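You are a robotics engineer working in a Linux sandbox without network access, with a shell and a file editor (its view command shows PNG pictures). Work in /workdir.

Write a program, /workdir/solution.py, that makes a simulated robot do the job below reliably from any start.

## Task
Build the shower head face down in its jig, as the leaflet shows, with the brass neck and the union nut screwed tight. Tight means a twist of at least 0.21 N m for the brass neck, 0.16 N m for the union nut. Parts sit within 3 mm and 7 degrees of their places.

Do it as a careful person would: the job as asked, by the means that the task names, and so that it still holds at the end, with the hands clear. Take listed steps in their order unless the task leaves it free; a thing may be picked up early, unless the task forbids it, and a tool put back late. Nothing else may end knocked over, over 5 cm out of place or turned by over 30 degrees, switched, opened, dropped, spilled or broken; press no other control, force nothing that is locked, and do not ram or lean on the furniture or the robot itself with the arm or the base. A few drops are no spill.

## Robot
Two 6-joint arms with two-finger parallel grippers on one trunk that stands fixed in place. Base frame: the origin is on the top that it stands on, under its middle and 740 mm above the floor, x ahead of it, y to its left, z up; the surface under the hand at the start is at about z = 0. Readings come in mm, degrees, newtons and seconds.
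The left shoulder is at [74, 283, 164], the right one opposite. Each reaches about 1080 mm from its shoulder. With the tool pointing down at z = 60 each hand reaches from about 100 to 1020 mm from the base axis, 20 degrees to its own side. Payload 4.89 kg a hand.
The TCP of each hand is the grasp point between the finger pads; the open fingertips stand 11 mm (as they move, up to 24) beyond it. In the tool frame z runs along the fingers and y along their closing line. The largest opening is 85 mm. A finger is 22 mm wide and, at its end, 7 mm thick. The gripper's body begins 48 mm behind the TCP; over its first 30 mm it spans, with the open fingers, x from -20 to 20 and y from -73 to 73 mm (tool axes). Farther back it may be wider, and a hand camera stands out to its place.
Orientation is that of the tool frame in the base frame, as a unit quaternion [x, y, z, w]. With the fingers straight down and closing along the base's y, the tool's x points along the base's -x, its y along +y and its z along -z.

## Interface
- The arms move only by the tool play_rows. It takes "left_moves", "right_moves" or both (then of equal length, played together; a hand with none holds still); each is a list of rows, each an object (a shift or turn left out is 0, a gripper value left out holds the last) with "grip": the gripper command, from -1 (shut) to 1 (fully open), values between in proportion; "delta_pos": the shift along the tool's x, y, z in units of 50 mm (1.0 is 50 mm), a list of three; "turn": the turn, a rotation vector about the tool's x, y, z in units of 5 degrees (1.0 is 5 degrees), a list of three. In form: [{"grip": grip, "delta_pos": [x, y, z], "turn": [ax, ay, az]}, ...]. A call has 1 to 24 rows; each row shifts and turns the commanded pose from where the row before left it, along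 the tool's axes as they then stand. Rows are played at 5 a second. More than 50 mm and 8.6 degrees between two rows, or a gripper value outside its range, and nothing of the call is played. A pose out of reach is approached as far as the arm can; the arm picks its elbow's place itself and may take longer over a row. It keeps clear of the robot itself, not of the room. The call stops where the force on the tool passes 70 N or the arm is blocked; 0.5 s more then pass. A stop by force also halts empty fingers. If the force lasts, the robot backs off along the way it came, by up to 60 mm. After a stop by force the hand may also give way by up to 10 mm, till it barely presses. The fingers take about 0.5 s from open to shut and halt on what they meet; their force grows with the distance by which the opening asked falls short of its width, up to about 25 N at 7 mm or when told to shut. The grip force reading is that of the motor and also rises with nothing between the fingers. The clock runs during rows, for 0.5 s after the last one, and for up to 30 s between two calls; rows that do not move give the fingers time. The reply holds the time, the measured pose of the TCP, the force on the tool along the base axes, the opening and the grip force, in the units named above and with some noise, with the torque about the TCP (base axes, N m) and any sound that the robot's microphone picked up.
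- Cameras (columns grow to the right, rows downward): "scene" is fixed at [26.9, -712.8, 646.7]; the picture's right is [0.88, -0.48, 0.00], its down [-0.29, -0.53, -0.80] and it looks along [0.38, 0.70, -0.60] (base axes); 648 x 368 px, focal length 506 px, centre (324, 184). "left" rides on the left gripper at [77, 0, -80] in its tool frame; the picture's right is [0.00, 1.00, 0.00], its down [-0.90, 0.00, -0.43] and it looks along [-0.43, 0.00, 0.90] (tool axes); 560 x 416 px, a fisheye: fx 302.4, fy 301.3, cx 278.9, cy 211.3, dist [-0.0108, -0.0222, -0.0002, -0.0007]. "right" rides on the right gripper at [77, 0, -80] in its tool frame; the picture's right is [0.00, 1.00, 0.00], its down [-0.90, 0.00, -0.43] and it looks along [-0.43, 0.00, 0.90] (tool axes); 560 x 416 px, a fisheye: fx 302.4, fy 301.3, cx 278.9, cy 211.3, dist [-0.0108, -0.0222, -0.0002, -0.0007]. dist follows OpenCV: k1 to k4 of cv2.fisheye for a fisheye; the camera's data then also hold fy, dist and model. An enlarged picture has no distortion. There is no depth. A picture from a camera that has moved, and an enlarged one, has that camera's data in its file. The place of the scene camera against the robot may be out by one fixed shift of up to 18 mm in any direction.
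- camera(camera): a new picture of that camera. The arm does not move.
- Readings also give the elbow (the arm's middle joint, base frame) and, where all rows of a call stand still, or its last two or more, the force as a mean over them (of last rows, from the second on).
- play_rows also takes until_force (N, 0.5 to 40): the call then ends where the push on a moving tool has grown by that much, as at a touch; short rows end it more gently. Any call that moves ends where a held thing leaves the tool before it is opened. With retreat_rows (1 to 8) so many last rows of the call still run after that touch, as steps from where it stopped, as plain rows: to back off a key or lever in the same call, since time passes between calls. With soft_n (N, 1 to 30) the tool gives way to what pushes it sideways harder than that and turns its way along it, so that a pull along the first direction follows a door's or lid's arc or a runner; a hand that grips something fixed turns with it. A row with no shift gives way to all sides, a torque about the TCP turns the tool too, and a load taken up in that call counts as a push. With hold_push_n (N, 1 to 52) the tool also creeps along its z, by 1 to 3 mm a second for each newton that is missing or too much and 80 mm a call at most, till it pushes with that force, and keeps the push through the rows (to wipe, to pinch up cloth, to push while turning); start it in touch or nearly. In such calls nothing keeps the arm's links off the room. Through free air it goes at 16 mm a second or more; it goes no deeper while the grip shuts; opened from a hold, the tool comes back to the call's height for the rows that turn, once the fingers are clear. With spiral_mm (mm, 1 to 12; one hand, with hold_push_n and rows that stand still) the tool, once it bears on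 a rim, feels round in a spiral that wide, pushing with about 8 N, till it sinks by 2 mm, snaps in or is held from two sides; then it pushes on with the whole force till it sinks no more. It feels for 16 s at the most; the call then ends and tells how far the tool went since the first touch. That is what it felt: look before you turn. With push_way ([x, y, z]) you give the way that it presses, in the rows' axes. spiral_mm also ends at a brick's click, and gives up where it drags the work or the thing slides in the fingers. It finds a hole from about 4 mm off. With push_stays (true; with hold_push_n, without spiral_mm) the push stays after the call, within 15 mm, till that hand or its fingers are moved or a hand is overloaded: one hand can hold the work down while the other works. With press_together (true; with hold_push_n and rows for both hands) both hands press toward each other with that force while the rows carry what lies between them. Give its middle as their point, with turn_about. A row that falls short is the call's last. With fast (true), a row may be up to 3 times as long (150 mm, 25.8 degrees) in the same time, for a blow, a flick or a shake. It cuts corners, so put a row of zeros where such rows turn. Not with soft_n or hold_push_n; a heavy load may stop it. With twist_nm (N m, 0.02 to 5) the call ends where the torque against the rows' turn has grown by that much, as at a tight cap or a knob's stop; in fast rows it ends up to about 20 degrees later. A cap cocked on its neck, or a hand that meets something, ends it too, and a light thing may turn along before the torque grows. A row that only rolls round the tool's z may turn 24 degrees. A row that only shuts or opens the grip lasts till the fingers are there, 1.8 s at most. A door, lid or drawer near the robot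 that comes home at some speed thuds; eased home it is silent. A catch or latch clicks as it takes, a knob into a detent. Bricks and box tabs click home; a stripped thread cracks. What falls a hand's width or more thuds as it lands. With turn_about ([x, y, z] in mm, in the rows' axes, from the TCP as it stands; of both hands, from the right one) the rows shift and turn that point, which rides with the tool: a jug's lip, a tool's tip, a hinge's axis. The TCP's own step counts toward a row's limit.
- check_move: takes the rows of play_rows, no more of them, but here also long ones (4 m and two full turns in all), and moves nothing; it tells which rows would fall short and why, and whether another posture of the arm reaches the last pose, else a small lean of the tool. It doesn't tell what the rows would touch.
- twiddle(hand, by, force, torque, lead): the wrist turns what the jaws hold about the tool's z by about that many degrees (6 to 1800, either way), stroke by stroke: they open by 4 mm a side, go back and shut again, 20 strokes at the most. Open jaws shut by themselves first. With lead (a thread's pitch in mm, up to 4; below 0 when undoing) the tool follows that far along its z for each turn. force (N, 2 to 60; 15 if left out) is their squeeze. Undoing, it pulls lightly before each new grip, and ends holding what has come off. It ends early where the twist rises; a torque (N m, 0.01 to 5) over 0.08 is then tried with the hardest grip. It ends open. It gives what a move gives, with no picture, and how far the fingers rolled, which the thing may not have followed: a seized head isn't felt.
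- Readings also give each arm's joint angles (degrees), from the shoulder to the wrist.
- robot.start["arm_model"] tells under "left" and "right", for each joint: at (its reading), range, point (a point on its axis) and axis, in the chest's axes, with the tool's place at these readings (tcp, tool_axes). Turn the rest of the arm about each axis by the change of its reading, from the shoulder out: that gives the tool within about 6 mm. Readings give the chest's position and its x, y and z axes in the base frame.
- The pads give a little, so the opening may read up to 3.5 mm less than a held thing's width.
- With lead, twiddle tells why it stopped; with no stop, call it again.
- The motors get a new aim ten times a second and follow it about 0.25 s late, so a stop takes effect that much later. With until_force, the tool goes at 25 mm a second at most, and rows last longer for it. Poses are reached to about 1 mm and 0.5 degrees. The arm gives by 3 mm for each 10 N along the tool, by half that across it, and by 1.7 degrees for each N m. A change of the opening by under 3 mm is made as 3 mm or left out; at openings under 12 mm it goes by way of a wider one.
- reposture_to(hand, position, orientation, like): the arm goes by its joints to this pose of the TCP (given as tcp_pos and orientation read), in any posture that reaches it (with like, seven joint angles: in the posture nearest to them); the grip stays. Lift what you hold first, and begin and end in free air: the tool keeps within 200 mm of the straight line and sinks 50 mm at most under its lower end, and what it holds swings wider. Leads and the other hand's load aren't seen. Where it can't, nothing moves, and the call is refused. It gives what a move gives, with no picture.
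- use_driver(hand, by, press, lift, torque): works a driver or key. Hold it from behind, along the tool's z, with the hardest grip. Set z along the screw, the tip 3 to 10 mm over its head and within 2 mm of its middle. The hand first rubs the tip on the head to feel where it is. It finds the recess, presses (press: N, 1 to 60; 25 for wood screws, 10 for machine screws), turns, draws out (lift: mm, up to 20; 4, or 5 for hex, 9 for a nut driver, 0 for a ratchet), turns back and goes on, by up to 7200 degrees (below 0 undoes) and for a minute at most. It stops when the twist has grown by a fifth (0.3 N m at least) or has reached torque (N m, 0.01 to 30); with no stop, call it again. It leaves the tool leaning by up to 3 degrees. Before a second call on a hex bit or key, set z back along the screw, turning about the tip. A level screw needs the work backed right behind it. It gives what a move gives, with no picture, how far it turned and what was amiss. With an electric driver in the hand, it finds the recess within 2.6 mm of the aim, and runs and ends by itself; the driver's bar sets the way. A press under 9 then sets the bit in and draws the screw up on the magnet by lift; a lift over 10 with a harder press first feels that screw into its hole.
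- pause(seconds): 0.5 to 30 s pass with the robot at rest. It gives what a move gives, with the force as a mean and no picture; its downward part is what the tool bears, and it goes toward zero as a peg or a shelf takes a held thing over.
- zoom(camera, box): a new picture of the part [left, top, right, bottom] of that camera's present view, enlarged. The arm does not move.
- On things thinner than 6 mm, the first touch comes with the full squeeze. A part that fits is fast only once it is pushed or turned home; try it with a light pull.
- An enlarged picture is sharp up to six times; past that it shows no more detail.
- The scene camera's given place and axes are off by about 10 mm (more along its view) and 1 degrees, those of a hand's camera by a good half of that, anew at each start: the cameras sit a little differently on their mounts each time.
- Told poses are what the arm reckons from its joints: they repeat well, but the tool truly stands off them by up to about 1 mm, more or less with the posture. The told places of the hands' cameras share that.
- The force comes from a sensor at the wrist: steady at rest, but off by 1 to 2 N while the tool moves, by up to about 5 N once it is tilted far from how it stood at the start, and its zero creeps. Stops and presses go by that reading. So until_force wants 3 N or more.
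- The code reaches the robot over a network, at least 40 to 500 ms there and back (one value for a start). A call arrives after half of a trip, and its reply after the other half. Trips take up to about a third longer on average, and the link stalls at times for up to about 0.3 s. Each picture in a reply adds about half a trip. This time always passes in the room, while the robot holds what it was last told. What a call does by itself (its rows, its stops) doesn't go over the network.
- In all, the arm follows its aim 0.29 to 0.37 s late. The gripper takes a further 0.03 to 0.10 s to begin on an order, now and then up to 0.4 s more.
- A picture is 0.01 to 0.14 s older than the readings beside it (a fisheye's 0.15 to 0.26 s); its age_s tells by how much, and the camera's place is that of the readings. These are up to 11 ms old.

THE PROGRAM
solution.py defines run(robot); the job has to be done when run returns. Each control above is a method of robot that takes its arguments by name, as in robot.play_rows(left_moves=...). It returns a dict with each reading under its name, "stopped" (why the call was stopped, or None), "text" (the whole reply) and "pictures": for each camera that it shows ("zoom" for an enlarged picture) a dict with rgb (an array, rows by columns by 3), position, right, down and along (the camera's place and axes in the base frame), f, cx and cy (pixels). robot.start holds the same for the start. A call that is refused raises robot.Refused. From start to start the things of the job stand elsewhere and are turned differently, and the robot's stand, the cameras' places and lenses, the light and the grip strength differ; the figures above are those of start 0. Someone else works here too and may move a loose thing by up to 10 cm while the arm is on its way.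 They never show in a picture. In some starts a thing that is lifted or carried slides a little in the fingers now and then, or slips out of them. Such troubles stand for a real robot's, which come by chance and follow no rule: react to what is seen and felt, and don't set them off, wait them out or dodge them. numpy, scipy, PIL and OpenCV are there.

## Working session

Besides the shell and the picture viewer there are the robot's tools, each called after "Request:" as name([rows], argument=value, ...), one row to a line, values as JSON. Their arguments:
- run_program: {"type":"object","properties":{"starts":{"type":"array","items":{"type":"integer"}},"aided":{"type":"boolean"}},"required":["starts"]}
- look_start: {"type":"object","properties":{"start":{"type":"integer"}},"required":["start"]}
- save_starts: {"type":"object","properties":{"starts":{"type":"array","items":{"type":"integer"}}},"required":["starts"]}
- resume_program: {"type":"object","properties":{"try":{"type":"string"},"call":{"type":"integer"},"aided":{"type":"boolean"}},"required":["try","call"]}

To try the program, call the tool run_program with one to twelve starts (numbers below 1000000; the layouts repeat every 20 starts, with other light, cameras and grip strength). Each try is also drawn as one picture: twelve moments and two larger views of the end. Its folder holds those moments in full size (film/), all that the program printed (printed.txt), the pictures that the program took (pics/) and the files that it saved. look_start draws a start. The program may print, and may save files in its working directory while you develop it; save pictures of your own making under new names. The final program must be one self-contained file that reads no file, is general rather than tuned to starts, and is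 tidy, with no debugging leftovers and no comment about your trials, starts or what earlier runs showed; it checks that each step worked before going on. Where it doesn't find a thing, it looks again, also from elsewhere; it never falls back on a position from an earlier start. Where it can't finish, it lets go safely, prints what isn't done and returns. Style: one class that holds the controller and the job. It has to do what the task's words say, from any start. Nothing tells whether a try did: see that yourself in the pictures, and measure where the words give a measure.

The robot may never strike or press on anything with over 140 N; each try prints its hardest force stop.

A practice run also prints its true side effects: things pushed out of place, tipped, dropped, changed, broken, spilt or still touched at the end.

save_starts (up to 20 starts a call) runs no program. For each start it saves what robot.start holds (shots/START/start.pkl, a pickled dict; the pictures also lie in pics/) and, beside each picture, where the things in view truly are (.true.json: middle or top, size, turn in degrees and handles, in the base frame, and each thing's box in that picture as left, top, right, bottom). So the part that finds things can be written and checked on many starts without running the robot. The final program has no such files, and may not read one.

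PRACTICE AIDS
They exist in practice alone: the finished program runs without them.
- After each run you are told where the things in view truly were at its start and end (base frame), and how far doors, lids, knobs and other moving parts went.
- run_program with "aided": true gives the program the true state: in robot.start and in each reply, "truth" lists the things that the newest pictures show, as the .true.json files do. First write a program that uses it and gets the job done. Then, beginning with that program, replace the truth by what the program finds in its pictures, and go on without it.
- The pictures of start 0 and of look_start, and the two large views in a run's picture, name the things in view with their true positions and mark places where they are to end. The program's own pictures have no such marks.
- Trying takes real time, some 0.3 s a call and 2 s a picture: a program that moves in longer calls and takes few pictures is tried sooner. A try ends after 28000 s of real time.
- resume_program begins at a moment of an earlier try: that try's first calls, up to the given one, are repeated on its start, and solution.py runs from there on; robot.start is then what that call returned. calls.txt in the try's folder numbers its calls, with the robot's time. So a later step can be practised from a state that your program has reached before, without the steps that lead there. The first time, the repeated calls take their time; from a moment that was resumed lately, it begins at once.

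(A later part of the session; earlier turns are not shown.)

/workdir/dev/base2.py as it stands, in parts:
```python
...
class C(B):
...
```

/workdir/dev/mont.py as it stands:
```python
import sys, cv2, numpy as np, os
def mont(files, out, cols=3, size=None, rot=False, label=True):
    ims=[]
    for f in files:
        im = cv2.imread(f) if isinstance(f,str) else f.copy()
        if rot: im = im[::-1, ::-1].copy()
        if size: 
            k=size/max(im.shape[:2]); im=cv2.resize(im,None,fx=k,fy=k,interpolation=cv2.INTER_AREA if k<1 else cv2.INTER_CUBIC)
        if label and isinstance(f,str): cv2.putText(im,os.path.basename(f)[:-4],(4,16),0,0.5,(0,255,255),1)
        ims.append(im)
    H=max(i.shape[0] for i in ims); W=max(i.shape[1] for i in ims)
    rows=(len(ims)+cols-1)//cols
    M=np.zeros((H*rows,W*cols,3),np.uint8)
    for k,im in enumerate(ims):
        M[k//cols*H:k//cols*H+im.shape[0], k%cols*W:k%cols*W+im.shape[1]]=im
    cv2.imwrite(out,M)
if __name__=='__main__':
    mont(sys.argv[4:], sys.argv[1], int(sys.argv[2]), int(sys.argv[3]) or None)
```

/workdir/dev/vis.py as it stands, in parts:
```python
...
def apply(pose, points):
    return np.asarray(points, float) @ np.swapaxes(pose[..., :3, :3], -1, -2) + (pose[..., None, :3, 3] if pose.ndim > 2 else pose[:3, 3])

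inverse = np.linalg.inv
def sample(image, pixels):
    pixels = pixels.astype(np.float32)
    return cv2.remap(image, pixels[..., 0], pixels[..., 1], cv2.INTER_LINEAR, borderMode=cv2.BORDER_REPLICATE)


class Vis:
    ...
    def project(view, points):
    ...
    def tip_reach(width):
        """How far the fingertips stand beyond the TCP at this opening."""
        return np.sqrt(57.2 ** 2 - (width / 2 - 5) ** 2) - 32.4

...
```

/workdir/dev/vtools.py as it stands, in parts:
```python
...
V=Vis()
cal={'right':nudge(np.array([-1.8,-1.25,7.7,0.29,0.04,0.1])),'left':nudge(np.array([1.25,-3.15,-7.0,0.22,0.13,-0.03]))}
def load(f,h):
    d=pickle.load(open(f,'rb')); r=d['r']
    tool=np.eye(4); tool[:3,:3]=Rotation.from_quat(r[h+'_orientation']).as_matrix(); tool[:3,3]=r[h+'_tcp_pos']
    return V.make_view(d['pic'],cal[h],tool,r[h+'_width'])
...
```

View /workdir/tmp/m.png

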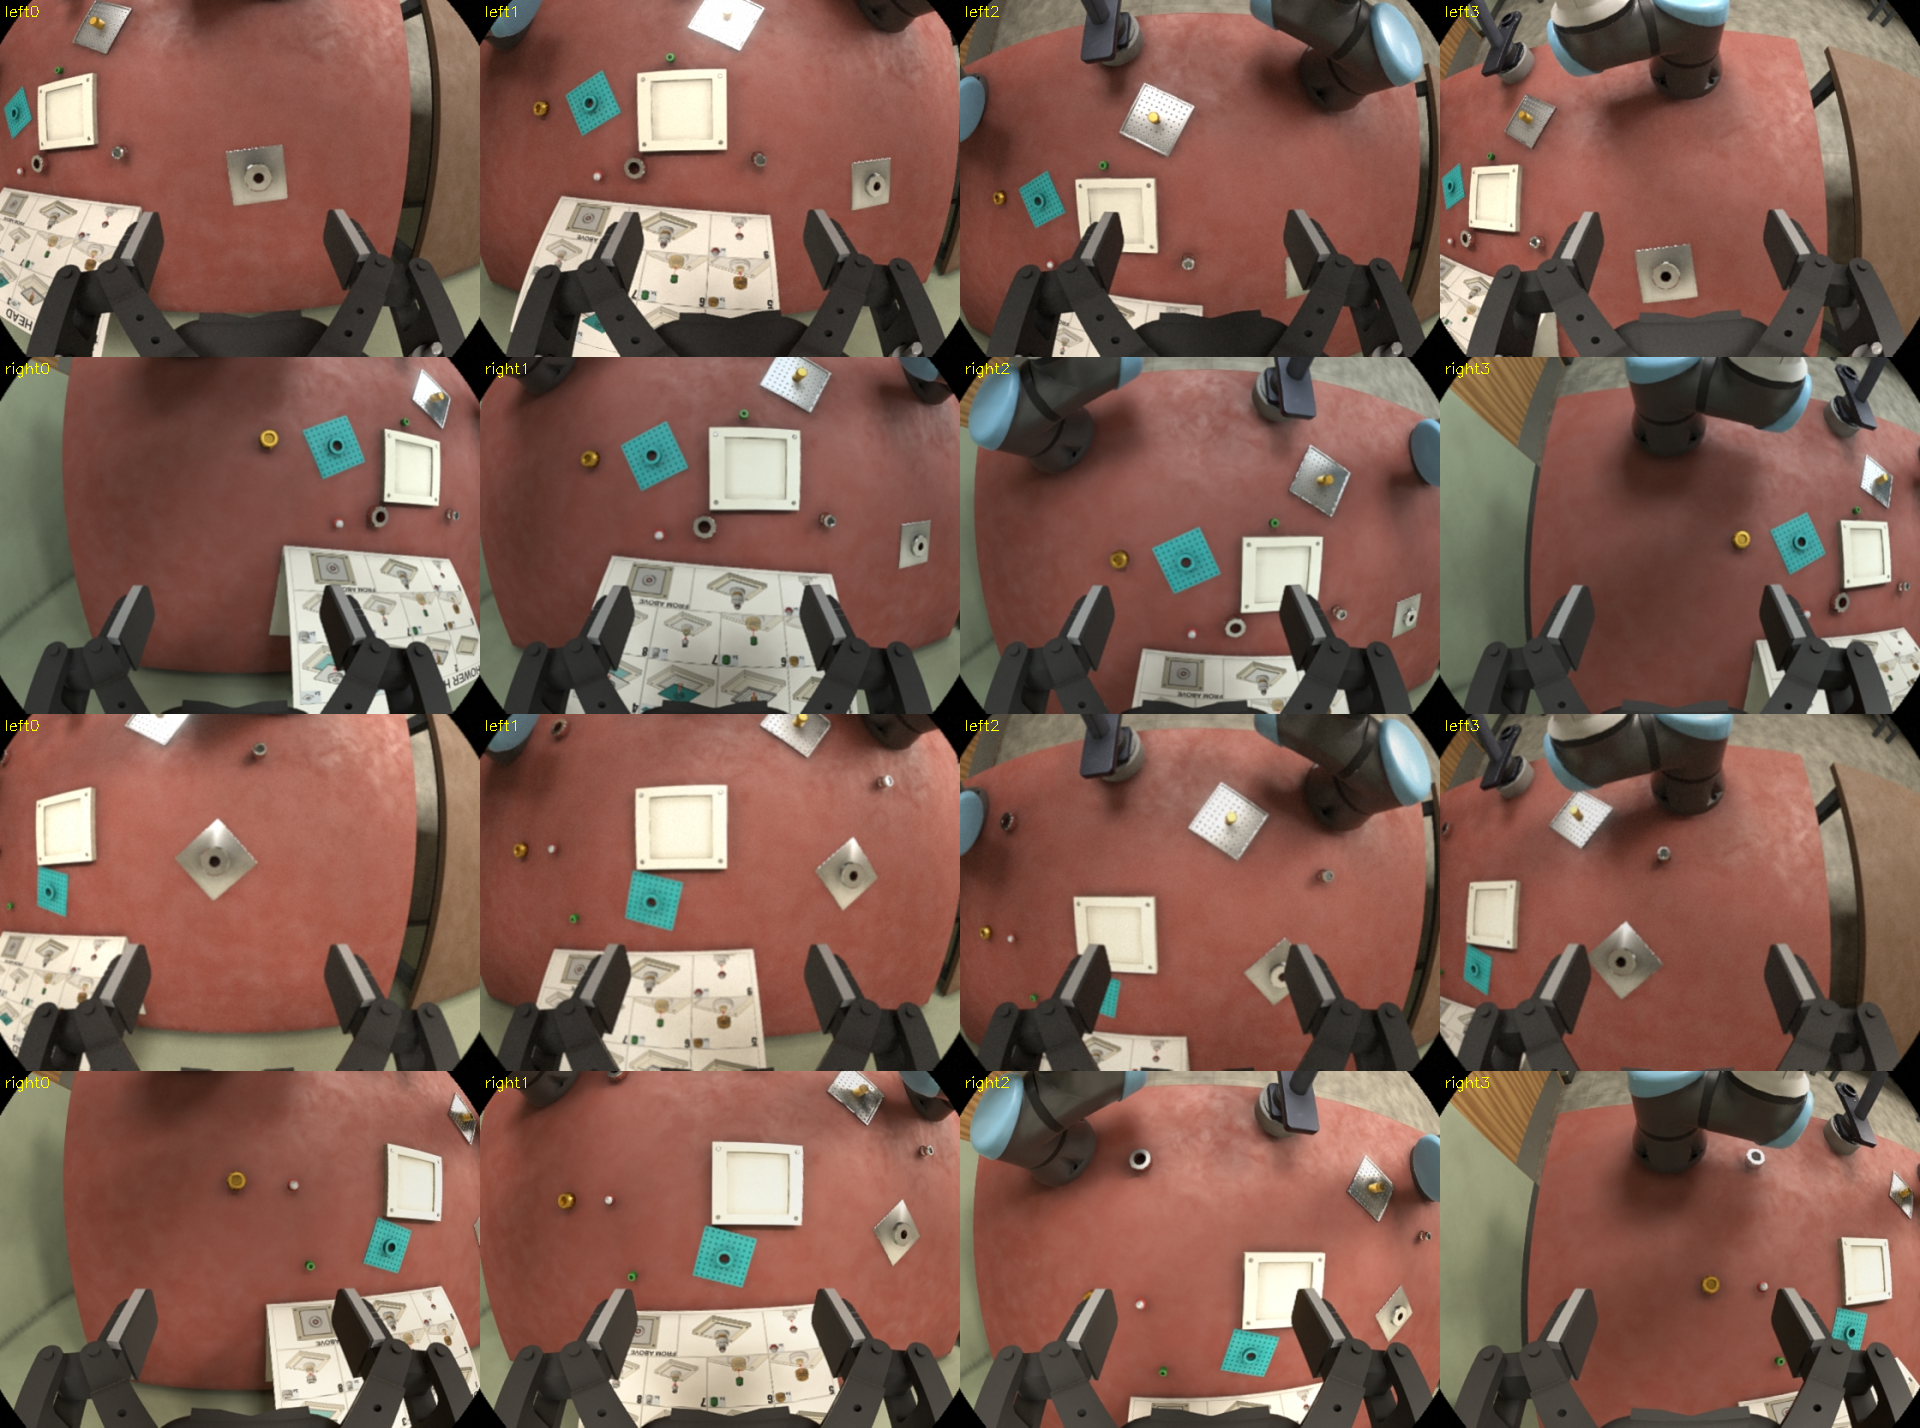

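```bash
cd /workdir; cat > dev/s1.py <<'E'
from vtools import *
import vtools, json
vtools.cal['left']=vtools.cal['right']=np.eye(4)
xs=np.arange(-100,760,2.); ys=np.arange(-720,720,2.)
G=np.stack([*np.meshgrid(xs,ys,indexing='ij'),np.full((len(xs),len(ys)),8.)],-1)
def hand_hides(view,pts):
    eye=apply(inverse(view['tool']),view['pose'][:3,3])
    P=apply(inverse(view['tool']),pts); d=P-eye; d/=np.linalg.norm(d,axis=-1,keepdims=True)
    hid=np.zeros(pts.shape[:-1],bool)
    for xx in (14,0,-14):
        t=(xx-eye[0])/np.minimum(d[...,0],-1e-6)
        y=eye[1]+t*d[...,1]; z=eye[2]+t*d[...,2]
        back,out=V.tip_reach(view['width'])-z,np.abs(y)-view['width']/2
        hid|=(back>-4)&(out>-4)&(out<14+.6*back)|(back>25)&(out>-25)|(z<-30)
    return hid
outs=[]
for s in (1,2,3,4,5,7,9,12,14,17):
    F=[];C=[]
    for h in('left','right'):
        for i in range(4):
            v=load(f'runs/018_start{s}/{h}{i}.pkl',h)
            px=V.project(v,G)
            ok=(px>2).all(-1)&(px<(557,413)).all(-1)&(np.linalg.norm(px-v['centre'],axis=-1)<290)&~hand_hides(v,G)
            im=cv2.GaussianBlur(v['rgb'],(0,0),.8)
            red=(im[...,0]-im[...,1])/(im.sum(-1)+30)
            F.append(np.where(ok,sample(red,px),np.nan)); C.append(np.where(ok[...,None],sample(im,px),np.nan))
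    F=np.array(F); C=np.array(C)
    mx=np.nan_to_num(np.nanmax(F,0)); med=np.nan_to_num(np.nanmedian(C,0))
    print(s,np.percentile(mx[100:250,200:500],[30,50,70,90]))
    o=np.vstack([med[::-1,::-1,::-1],np.repeat(np.clip(mx[::-1,::-1,None]*800,0,255),3,-1)]).astype(np.uint8)
    outs.append(o)
mont(outs,'tmp/m.png',5,460)
E
cd dev; cd ..; python3 dev/s1.py 2>&1 | grep -v Warn
```

```text
  mx=np.nan_to_num(np.nanmax(F,0)); med=np.nan_to_num(np.nanmedian(C,0))
1 [0.16 0.18 0.19 0.2 ]
2 [0.17 0.18 0.19 0.2 ]
3 [0.14 0.15 0.16 0.17]
4 [0.18 0.19 0.19 0.21]
5 [0.17 0.18 0.19 0.2 ]
7 [0.18 0.19 0.2  0.21]
9 [0.17 0.18 0.19 0.2 ]
12 [0.17 0.19 0.19 0.2 ]
14 [0.15 0.16 0.17 0.18]
17 [0.19 0.19 0.2  0.21]
```

View /workdir/tmp/m.png

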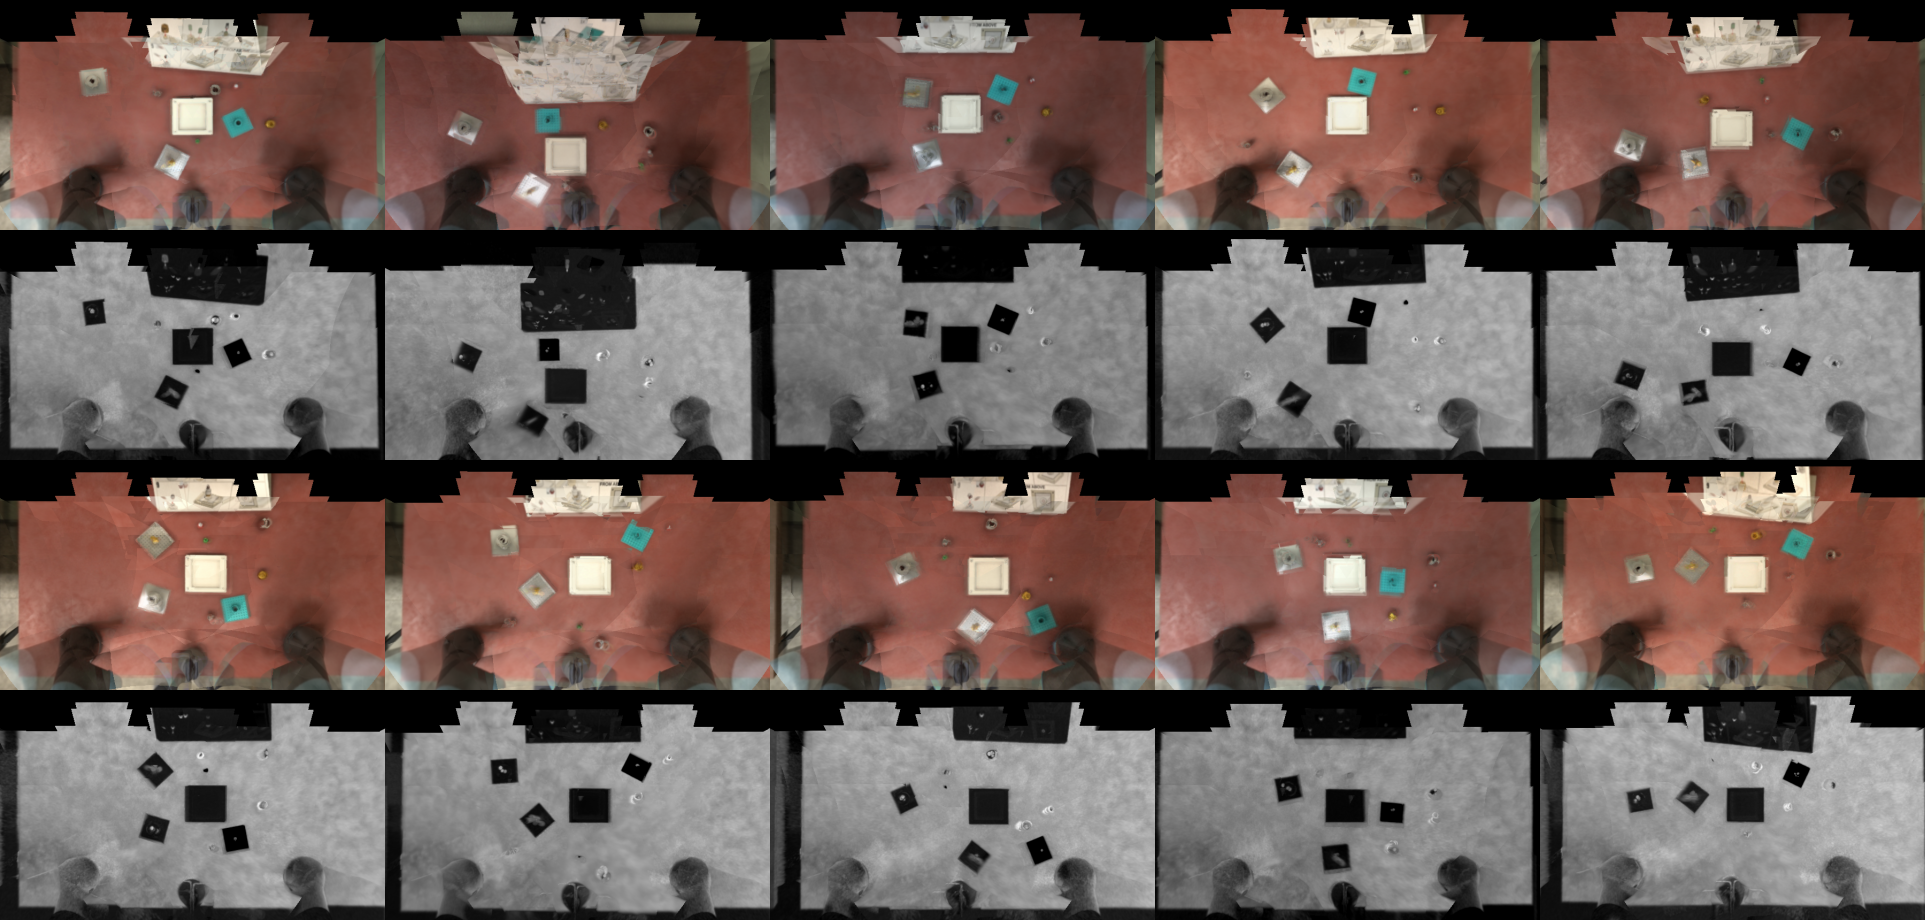

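```bash
cd /workdir; cat > dev/s2.py <<'E'
from vtools import *
import vtools, json, warnings
warnings.simplefilter('ignore')
vtools.cal['left']=vtools.cal['right']=np.eye(4)
exec(open('dev/s1.py').read().split('outs=[]')[0].split('np.eye(4)')[1])
outs=[]
from scipy import ndimage
def disc(r): return cv2.getStructuringElement(cv2.MORPH_ELLIPSE,(r//2*2+1,)*2)
for s in (1,2,3,4,5,7,9,12,14,17):
    F=[];C=[]
    for h in('left','right'):
        for i in range(4):
            v=load(f'runs/018_start{s}/{h}{i}.pkl',h)
            px=V.project(v,G)
            ok=(px>2).all(-1)&(px<(557,413)).all(-1)&(np.linalg.norm(px-v['centre'],axis=-1)<290)&~hand_hides(v,G)
            im=cv2.GaussianBlur(v['rgb'],(0,0),.8)
            red=(im[...,0]-im[...,1])/(im.sum(-1)+30)
            F.append(np.where(ok,sample(red,px),np.nan))
            pl=sample(im,px)
            med=cv2.medianBlur(pl.astype(np.uint8),31).astype(np.float32)
            d=np.linalg.norm(np.log(pl+20)-np.log(med+20),axis=-1)
            d=cv2.GaussianBlur(np.clip(d-.12,0,.3)/.3,(0,0),3.5)
            C.append(np.where(ndimage.minimum_filter(ok,9),d,np.nan))
    F=np.array(F); C=np.array(C)
    mx=np.nan_to_num(np.nanmax(F,0)); med=np.nan_to_num(np.nanmedian(C,0))
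    big=cv2.morphologyEx(np.uint8(mx<.5*np.percentile(mx,75)),cv2.MORPH_CLOSE,disc(3))
    big=cv2.dilate(cv2.morphologyEx(big,cv2.MORPH_OPEN,disc(21)),disc(15))
    med=cv2.GaussianBlur(med,(0,0),1.5)
    pk=np.argwhere((med==ndimage.maximum_filter(med,13))&(med>.1)&(big==0))
    pk=sorted(pk,key=lambda k:-med[k[0],k[1]])
    tr=json.load(open(f'runs/018_start{s}/truth.json'))
    line=[]
    for k in pk:
        p=G[k[0],k[1],:2]; n=min(tr,key=lambda n:np.linalg.norm(tr[n]['centre'][:2]-p)); d=np.linalg.norm(tr[n]['centre'][:2]-p)
        line.append(f'{n.split()[-1]}:{med[k[0],k[1]]:.2f}/{d:.0f}' if d<22 else f'{med[k[0],k[1]]:.2f}')
    print(s,len(pk),' '.join(line))
    o=np.dstack([big*120,np.clip(med*350,0,255),np.clip(med*350,0,255)])[::-1,::-1].astype(np.uint8)
    outs.append(o)
mont(outs,'tmp/m.png',4,480)
E
python3 dev/s2.py
```

```text
1 26 neck:0.93/4 nut:0.92/2 0.80 0.78 0.78 limiter:0.71/3 0.64 ball:0.62/5 0.54 strainer:0.54/6 0.48 0.47 0.39 0.35 0.35 0.30 0.29 0.28 0.21 0.19 0.16 0.16 0.16 0.15 0.12 0.10
2 40 0.92 nut:0.90/12 neck:0.88/8 0.75 0.74 0.70 0.67 ball:0.65/4 0.59 strainer:0.58/9 0.53 0.53 0.51 limiter:0.48/12 0.46 0.44 0.38 0.38 0.37 0.37 0.36 0.33 0.30 0.28 0.27 0.26 0.23 0.19 0.17 0.16 0.16 0.16 0.15 0.15 0.13 0.12 0.12 0.12 0.11 0.11
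3 36 neck:0.95/7 nut:0.83/5 0.80 0.79 0.79 ball:0.78/5 0.78 0.63 limiter:0.61/6 strainer:0.56/6 0.52 0.51 0.47 0.42 0.39 0.37 0.36 0.36 0.33 0.32 0.30 0.28 0.25 0.23 0.23 0.19 0.19 0.18 0.17 0.16 0.16 0.14 0.14 0.13 0.12 0.11
4 28 neck:0.95/3 0.80 ball:0.79/15 0.78 nut:0.77/14 0.70 nut:0.67/15 limiter:0.64/2 strainer:0.56/1 0.48 0.40 0.37 0.37 0.36 0.30 0.30 0.30 0.27 0.19 0.19 0.17 0.17 0.15 0.15 0.14 0.14 0.13 0.11
5 47 neck:0.91/2 nut:0.89/9 0.81 0.80 0.75 0.74 0.73 0.71 0.71 0.70 ball:0.70/4 plate:0.66/1 0.64 0.63 0.61 0.58 strainer:0.55/1 limiter:0.53/7 0.46 0.46 0.45 0.39 0.38 0.36 0.29 0.28 0.27 0.24 0.24 0.23 0.22 0.21 0.20 0.19 0.18 0.17 0.17 0.17 0.15 0.14 0.14 0.14 0.12 0.12 0.11 0.11 0.10
7 32 neck:0.95/4 nut:0.92/13 0.81 0.78 ball:0.71/11 0.66 0.63 limiter:0.62/5 0.59 strainer:0.58/6 0.55 0.54 0.50 0.50 0.49 0.49 0.44 0.42 0.39 0.38 0.36 0.29 0.26 0.21 0.19 0.18 0.15 0.15 0.14 0.14 0.12 0.10
9 27 neck:0.92/6 nut:0.85/11 0.81 0.79 0.77 0.69 ball:0.67/11 0.65 0.62 limiter:0.60/9 0.57 0.54 strainer:0.50/6 0.47 0.45 0.43 0.39 0.37 0.30 0.30 0.19 0.18 0.18 0.17 0.17 0.13 0.10
12 28 nut:0.93/2 neck:0.93/3 0.81 0.80 0.73 ball:0.66/4 0.62 0.62 0.61 0.53 strainer:0.53/1 limiter:0.51/8 0.47 0.46 0.44 0.42 0.42 0.40 0.37 0.34 0.30 0.28 0.27 0.23 0.19 0.17 0.15 0.14
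14 32 0.93 neck:0.92/12 nut:0.87/10 0.81 0.80 ball:0.72/5 0.69 0.65 0.64 0.61 0.59 0.59 0.58 strainer:0.54/10 0.50 0.46 0.46 limiter:0.41/9 0.40 0.40 0.39 0.38 0.36 0.30 0.17 0.15 0.14 0.14 0.13 0.12 0.12 0.11
17 39 neck:0.91/4 0.90 nut:0.86/5 0.78 0.68 plate:0.68/9 0.65 0.65 0.64 0.61 ball:0.60/13 0.58 strainer:0.55/4 limiter:0.53/5 0.53 0.46 0.45 0.41 0.41 0.39 0.35 0.35 0.33 0.31 0.29 0.29 0.22 0.21 0.21 0.20 0.20 0.20 0.17 0.15 0.14 0.14 0.13 0.12 0.11
```

View /workdir/tmp/m.png

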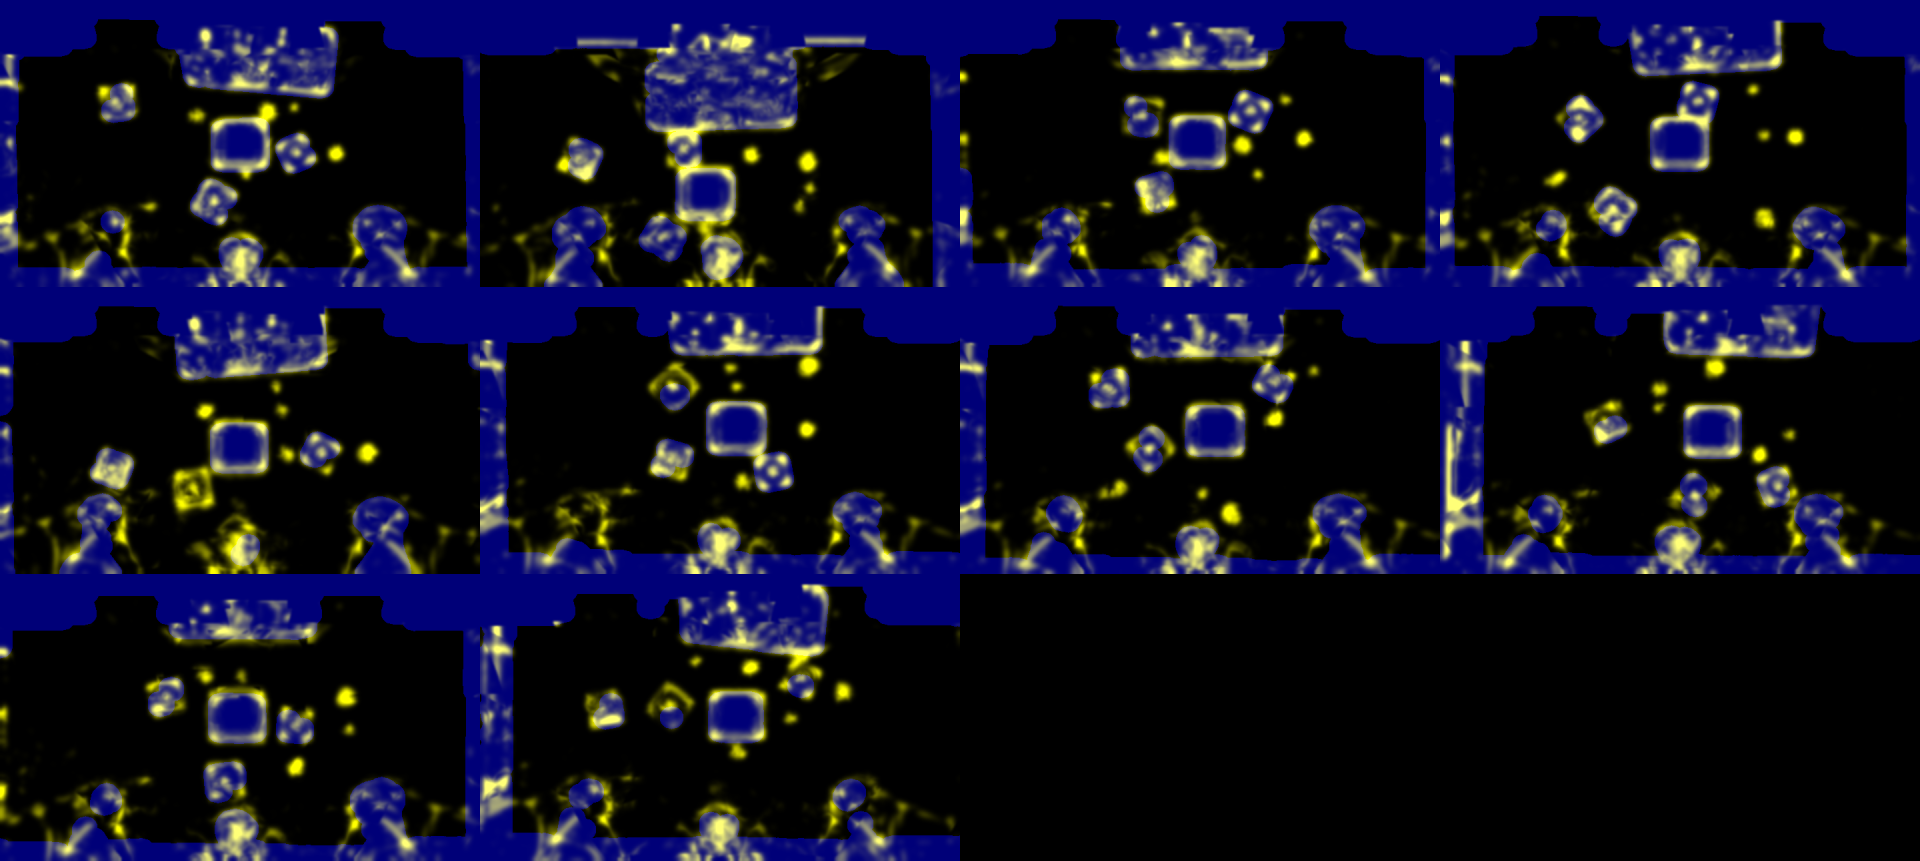

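```bash
cd /workdir; python3 - <<'E'
import pickle, json, glob, numpy as np
for s in (0,1,2,7):
    d=pickle.load(open(f'shots/{s}/start.pkl','rb'))
    print(s,[k for k in d if k not in('pictures',)] if s==0 else '', d['chest position'], d['chest axes'])
    m=d['arm_model']
    if s==0: print(json.dumps(m)[:1500])
    p=d['pictures']['left']; print({k:v for k,v in p.items() if k!='rgb'}, p['rgb'].shape)
E
grep -h -i "stop\|left the tool" runs/01[2-7]_start0/printed.txt | cut -c1-330 | head -12; grep -h "check_move" -r runs/009_start0/calls.txt | head -3
```

```text
0 ['stopped', 'text', 't', 'left_tcp_pos', 'left_orientation', 'left_contact_force', 'left_moment', 'left_width', 'left_grip_force', 'left_joint angles', 'left_elbow', 'right_tcp_pos', 'right_orientation', 'right_contact_force', 'right_moment', 'right_width', 'right_grip_force', 'right_joint angles', 'right_elbow', 'chest position', 'chest axes', 'arm_model'] [0.0, 0.0, 163.9] [[1.0, -0.0002, 0.0], [0.0002, 1.0, 0.0], [0.0, 0.0, 1.0]]
{"left": {"at": [-5.64, 16.5, 0.0, 85.34, 101.75, 90.07, -5.69], "range": [[-170.0, 170.0], [-95.0, 112.0], [0.0, 0.0], [2.0, 164.0], [-66.0, 273.0], [-170.0, 170.0], [-175.0, 175.0]], "point": [[60.0, 420.0, 0.0], [73.5, 282.7, 0.0], [73.5, 282.7, 0.0], [180.8, 424.9, 407.5], [562.6, 462.6, 327.1], [575.1, 336.2, 327.1], [674.4, 346.1, 227.0]], "axis": [[0.0, 0.0, -1.0], [-0.0982, 0.9952, 0.0], [0.0, 0.0, 0.0], [-0.0982, 0.9952, 0.0], [0.0982, -0.9952, 0.0], [0.9952, 0.0982, -0.0016], [0.0017, -0.0011, 1.0]], "slides": [false, false, false, false, false, false, false], "tcp": [674.2, 346.3, 84.9], "tool_axes": [[-1.0, 0.0009, 0.0017], [0.0009, 1.0, 0.0011], [-0.0017, 0.0011, -1.0]]}, "right": {"at": [11.86, 9.03, 0.0, 95.1, 104.07, 89.96, 11.85], "range": [[-170.0, 170.0], [-95.0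, 112.0], [0.0, 0.0], [2.0, 164.0], [-66.0, 273.0], [-170.0, 170.0], [-175.0, 175.0]], "point": [[60.0, -420.0, 0.0], [31.6, -284.9, 0.0], [31.6, -284.9, 0.0], [123.8, -399.4, 419.8], [495.8, -321.3, 324.1], [469.7, -197.0, 324.1], [567.5, -176.4, 224.0]], "axis": [[0.0, 0.0, 1.0], [-0.2056, 0.9786, 0.0], [0.0, 0.0, 0.0], [-0.2056, 0.9786, 0.0], [0.2056, -0.9786, 0.0], [-0.9786, -0.2056, 0.0009], [-0.0011, 0.0006, -1.0]], "slides": [false, false, false, false, false, false, false], "tcp": [567.3, -176.3, 82.0], "tool_axes": [[-1.0, -0.0003, 0.0011], [-0.0003, 1.0, 0.0006], [-0.0011, 0.0006, -1.0]]}}
{'position': array([597.8, 345.7, 328.5]), 'right': array([-3.e-04,  1.e+00,  1.e-03]), 'down': array([ 9.037e-01, -2.000e-04,  4.282e-01]), 'along': array([ 0.4282,  0.001 , -0.9037]), 'f': 302.4, 'cx': 278.9, 'cy': 211.3, 'fy': 301.3, 'dist': array([-0.0108, -0.0222, -0.0002, -0.0007]), 'model': 'fisheye', 'age_s': 0.178} (416, 560, 3)
1  [0.0, -0.1, 164.0] [[1.0, -0.0002, 0.0], [0.0002, 1.0, 0.0], [0.0, 0.0, 1.0]]
{'position': array([563.5, 337.5, 328.5]), 'right': array([ 3.0e-04,  1.0e+00, -1.8e-03]), 'down': array([9.030e-01, 5.000e-04, 4.298e-01]), 'along': array([ 0.4298, -0.0019, -0.903 ]), 'f': 302.4, 'cx': 278.9, 'cy': 211.3, 'fy': 301.3, 'dist': array([-0.0108, -0.0222, -0.0002, -0.0007]), 'model': 'fisheye', 'age_s': 0.209} (416, 560, 3)
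2  [-0.1, 0.2, 164.0] [[1.0, -0.0002, 0.0], [0.0002, 1.0, 0.0], [0.0, 0.0, 1.0]]
{'position': array([291.3, 476.2, 398.3]), 'right': array([1.0e-04, 1.0e+00, 2.2e-03]), 'down': array([ 0.9031, -0.001 ,  0.4296]), 'along': array([ 0.4296,  0.0019, -0.9031]), 'f': 302.4, 'cx': 278.9, 'cy': 211.3, 'fy': 301.3, 'dist': array([-0.0108, -0.0222, -0.0002, -0.0007]), 'model': 'fisheye', 'age_s': 0.226} (416, 560, 3)
7  [-0.2, 0.1, 164.2] [[1.0, -0.0002, 0.0], [0.0002, 1.0, 0.0], [0.0, 0.0, 1.0]]
{'position': array([463.3, 155.1, 381.9]), 'right': array([-4.e-04,  1.e+00,  1.e-04]), 'down': array([9.029e-01, 3.000e-04, 4.299e-01]), 'along': array([ 4.299e-01,  2.000e-04, -9.029e-01]), 'f': 302.4, 'cx': 278.9, 'cy': 211.3, 'fy': 301.3, 'dist': array([-0.0108, -0.0222, -0.0002, -0.0007]), 'model': 'fisheye', 'age_s': 0.246} (416, 560, 3)
mv         t70.8 p[459.7 299.   55.7] rot[  0.    0.  -16.4] F[0.2, -0.3, -0.1] M[0.05, 0.03, 0.0] w13.9 g4.4 j6 -18.3  1 (left hand): the held thing left the tool; the commanded pose is now the measured one 
back       t109.1 p[ 343.3 -298.3   51.1] rot[ 0.  -0.2 -0.2] F[0.0, 0.3, -1.0] M[-0.04, -0.01, -0.02] w0.0 g19.1 j6 -2.4  1 (right hand): the held thing left the tool; the commanded pose is now the measured one 
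mv         t274.7 p[367.1  -0.2 138.6] rot[ 0.  -0.1 -0.1] F[-0.3, -0.1, -0.4] M[0.03, -0.03, -0.03] w0.0 g18.2 j6 39.0  4 (right hand): the held thing left the tool; the commanded pose is now the measured one ['heard: thud']
```

```bash
cd /workdir; python3 - <<'E'
import cv2
a=cv2.imread('runs/018_start2/left2.png')[0:200,60:300]; b=cv2.imread('runs/018_start2/right3.png')[0:200,340:560]; c=cv2.imread('shots/2/pics/000_scene.png') if 0 else None
import glob
f=glob.glob('shots/2/pics/*scene.png')[0]; c=cv2.imread(f)
import sys; sys.path.insert(0,'dev')
from mont import mont
mont([a,b,c],'tmp/m.png',3,640)
E
```

```text
(no output)
```

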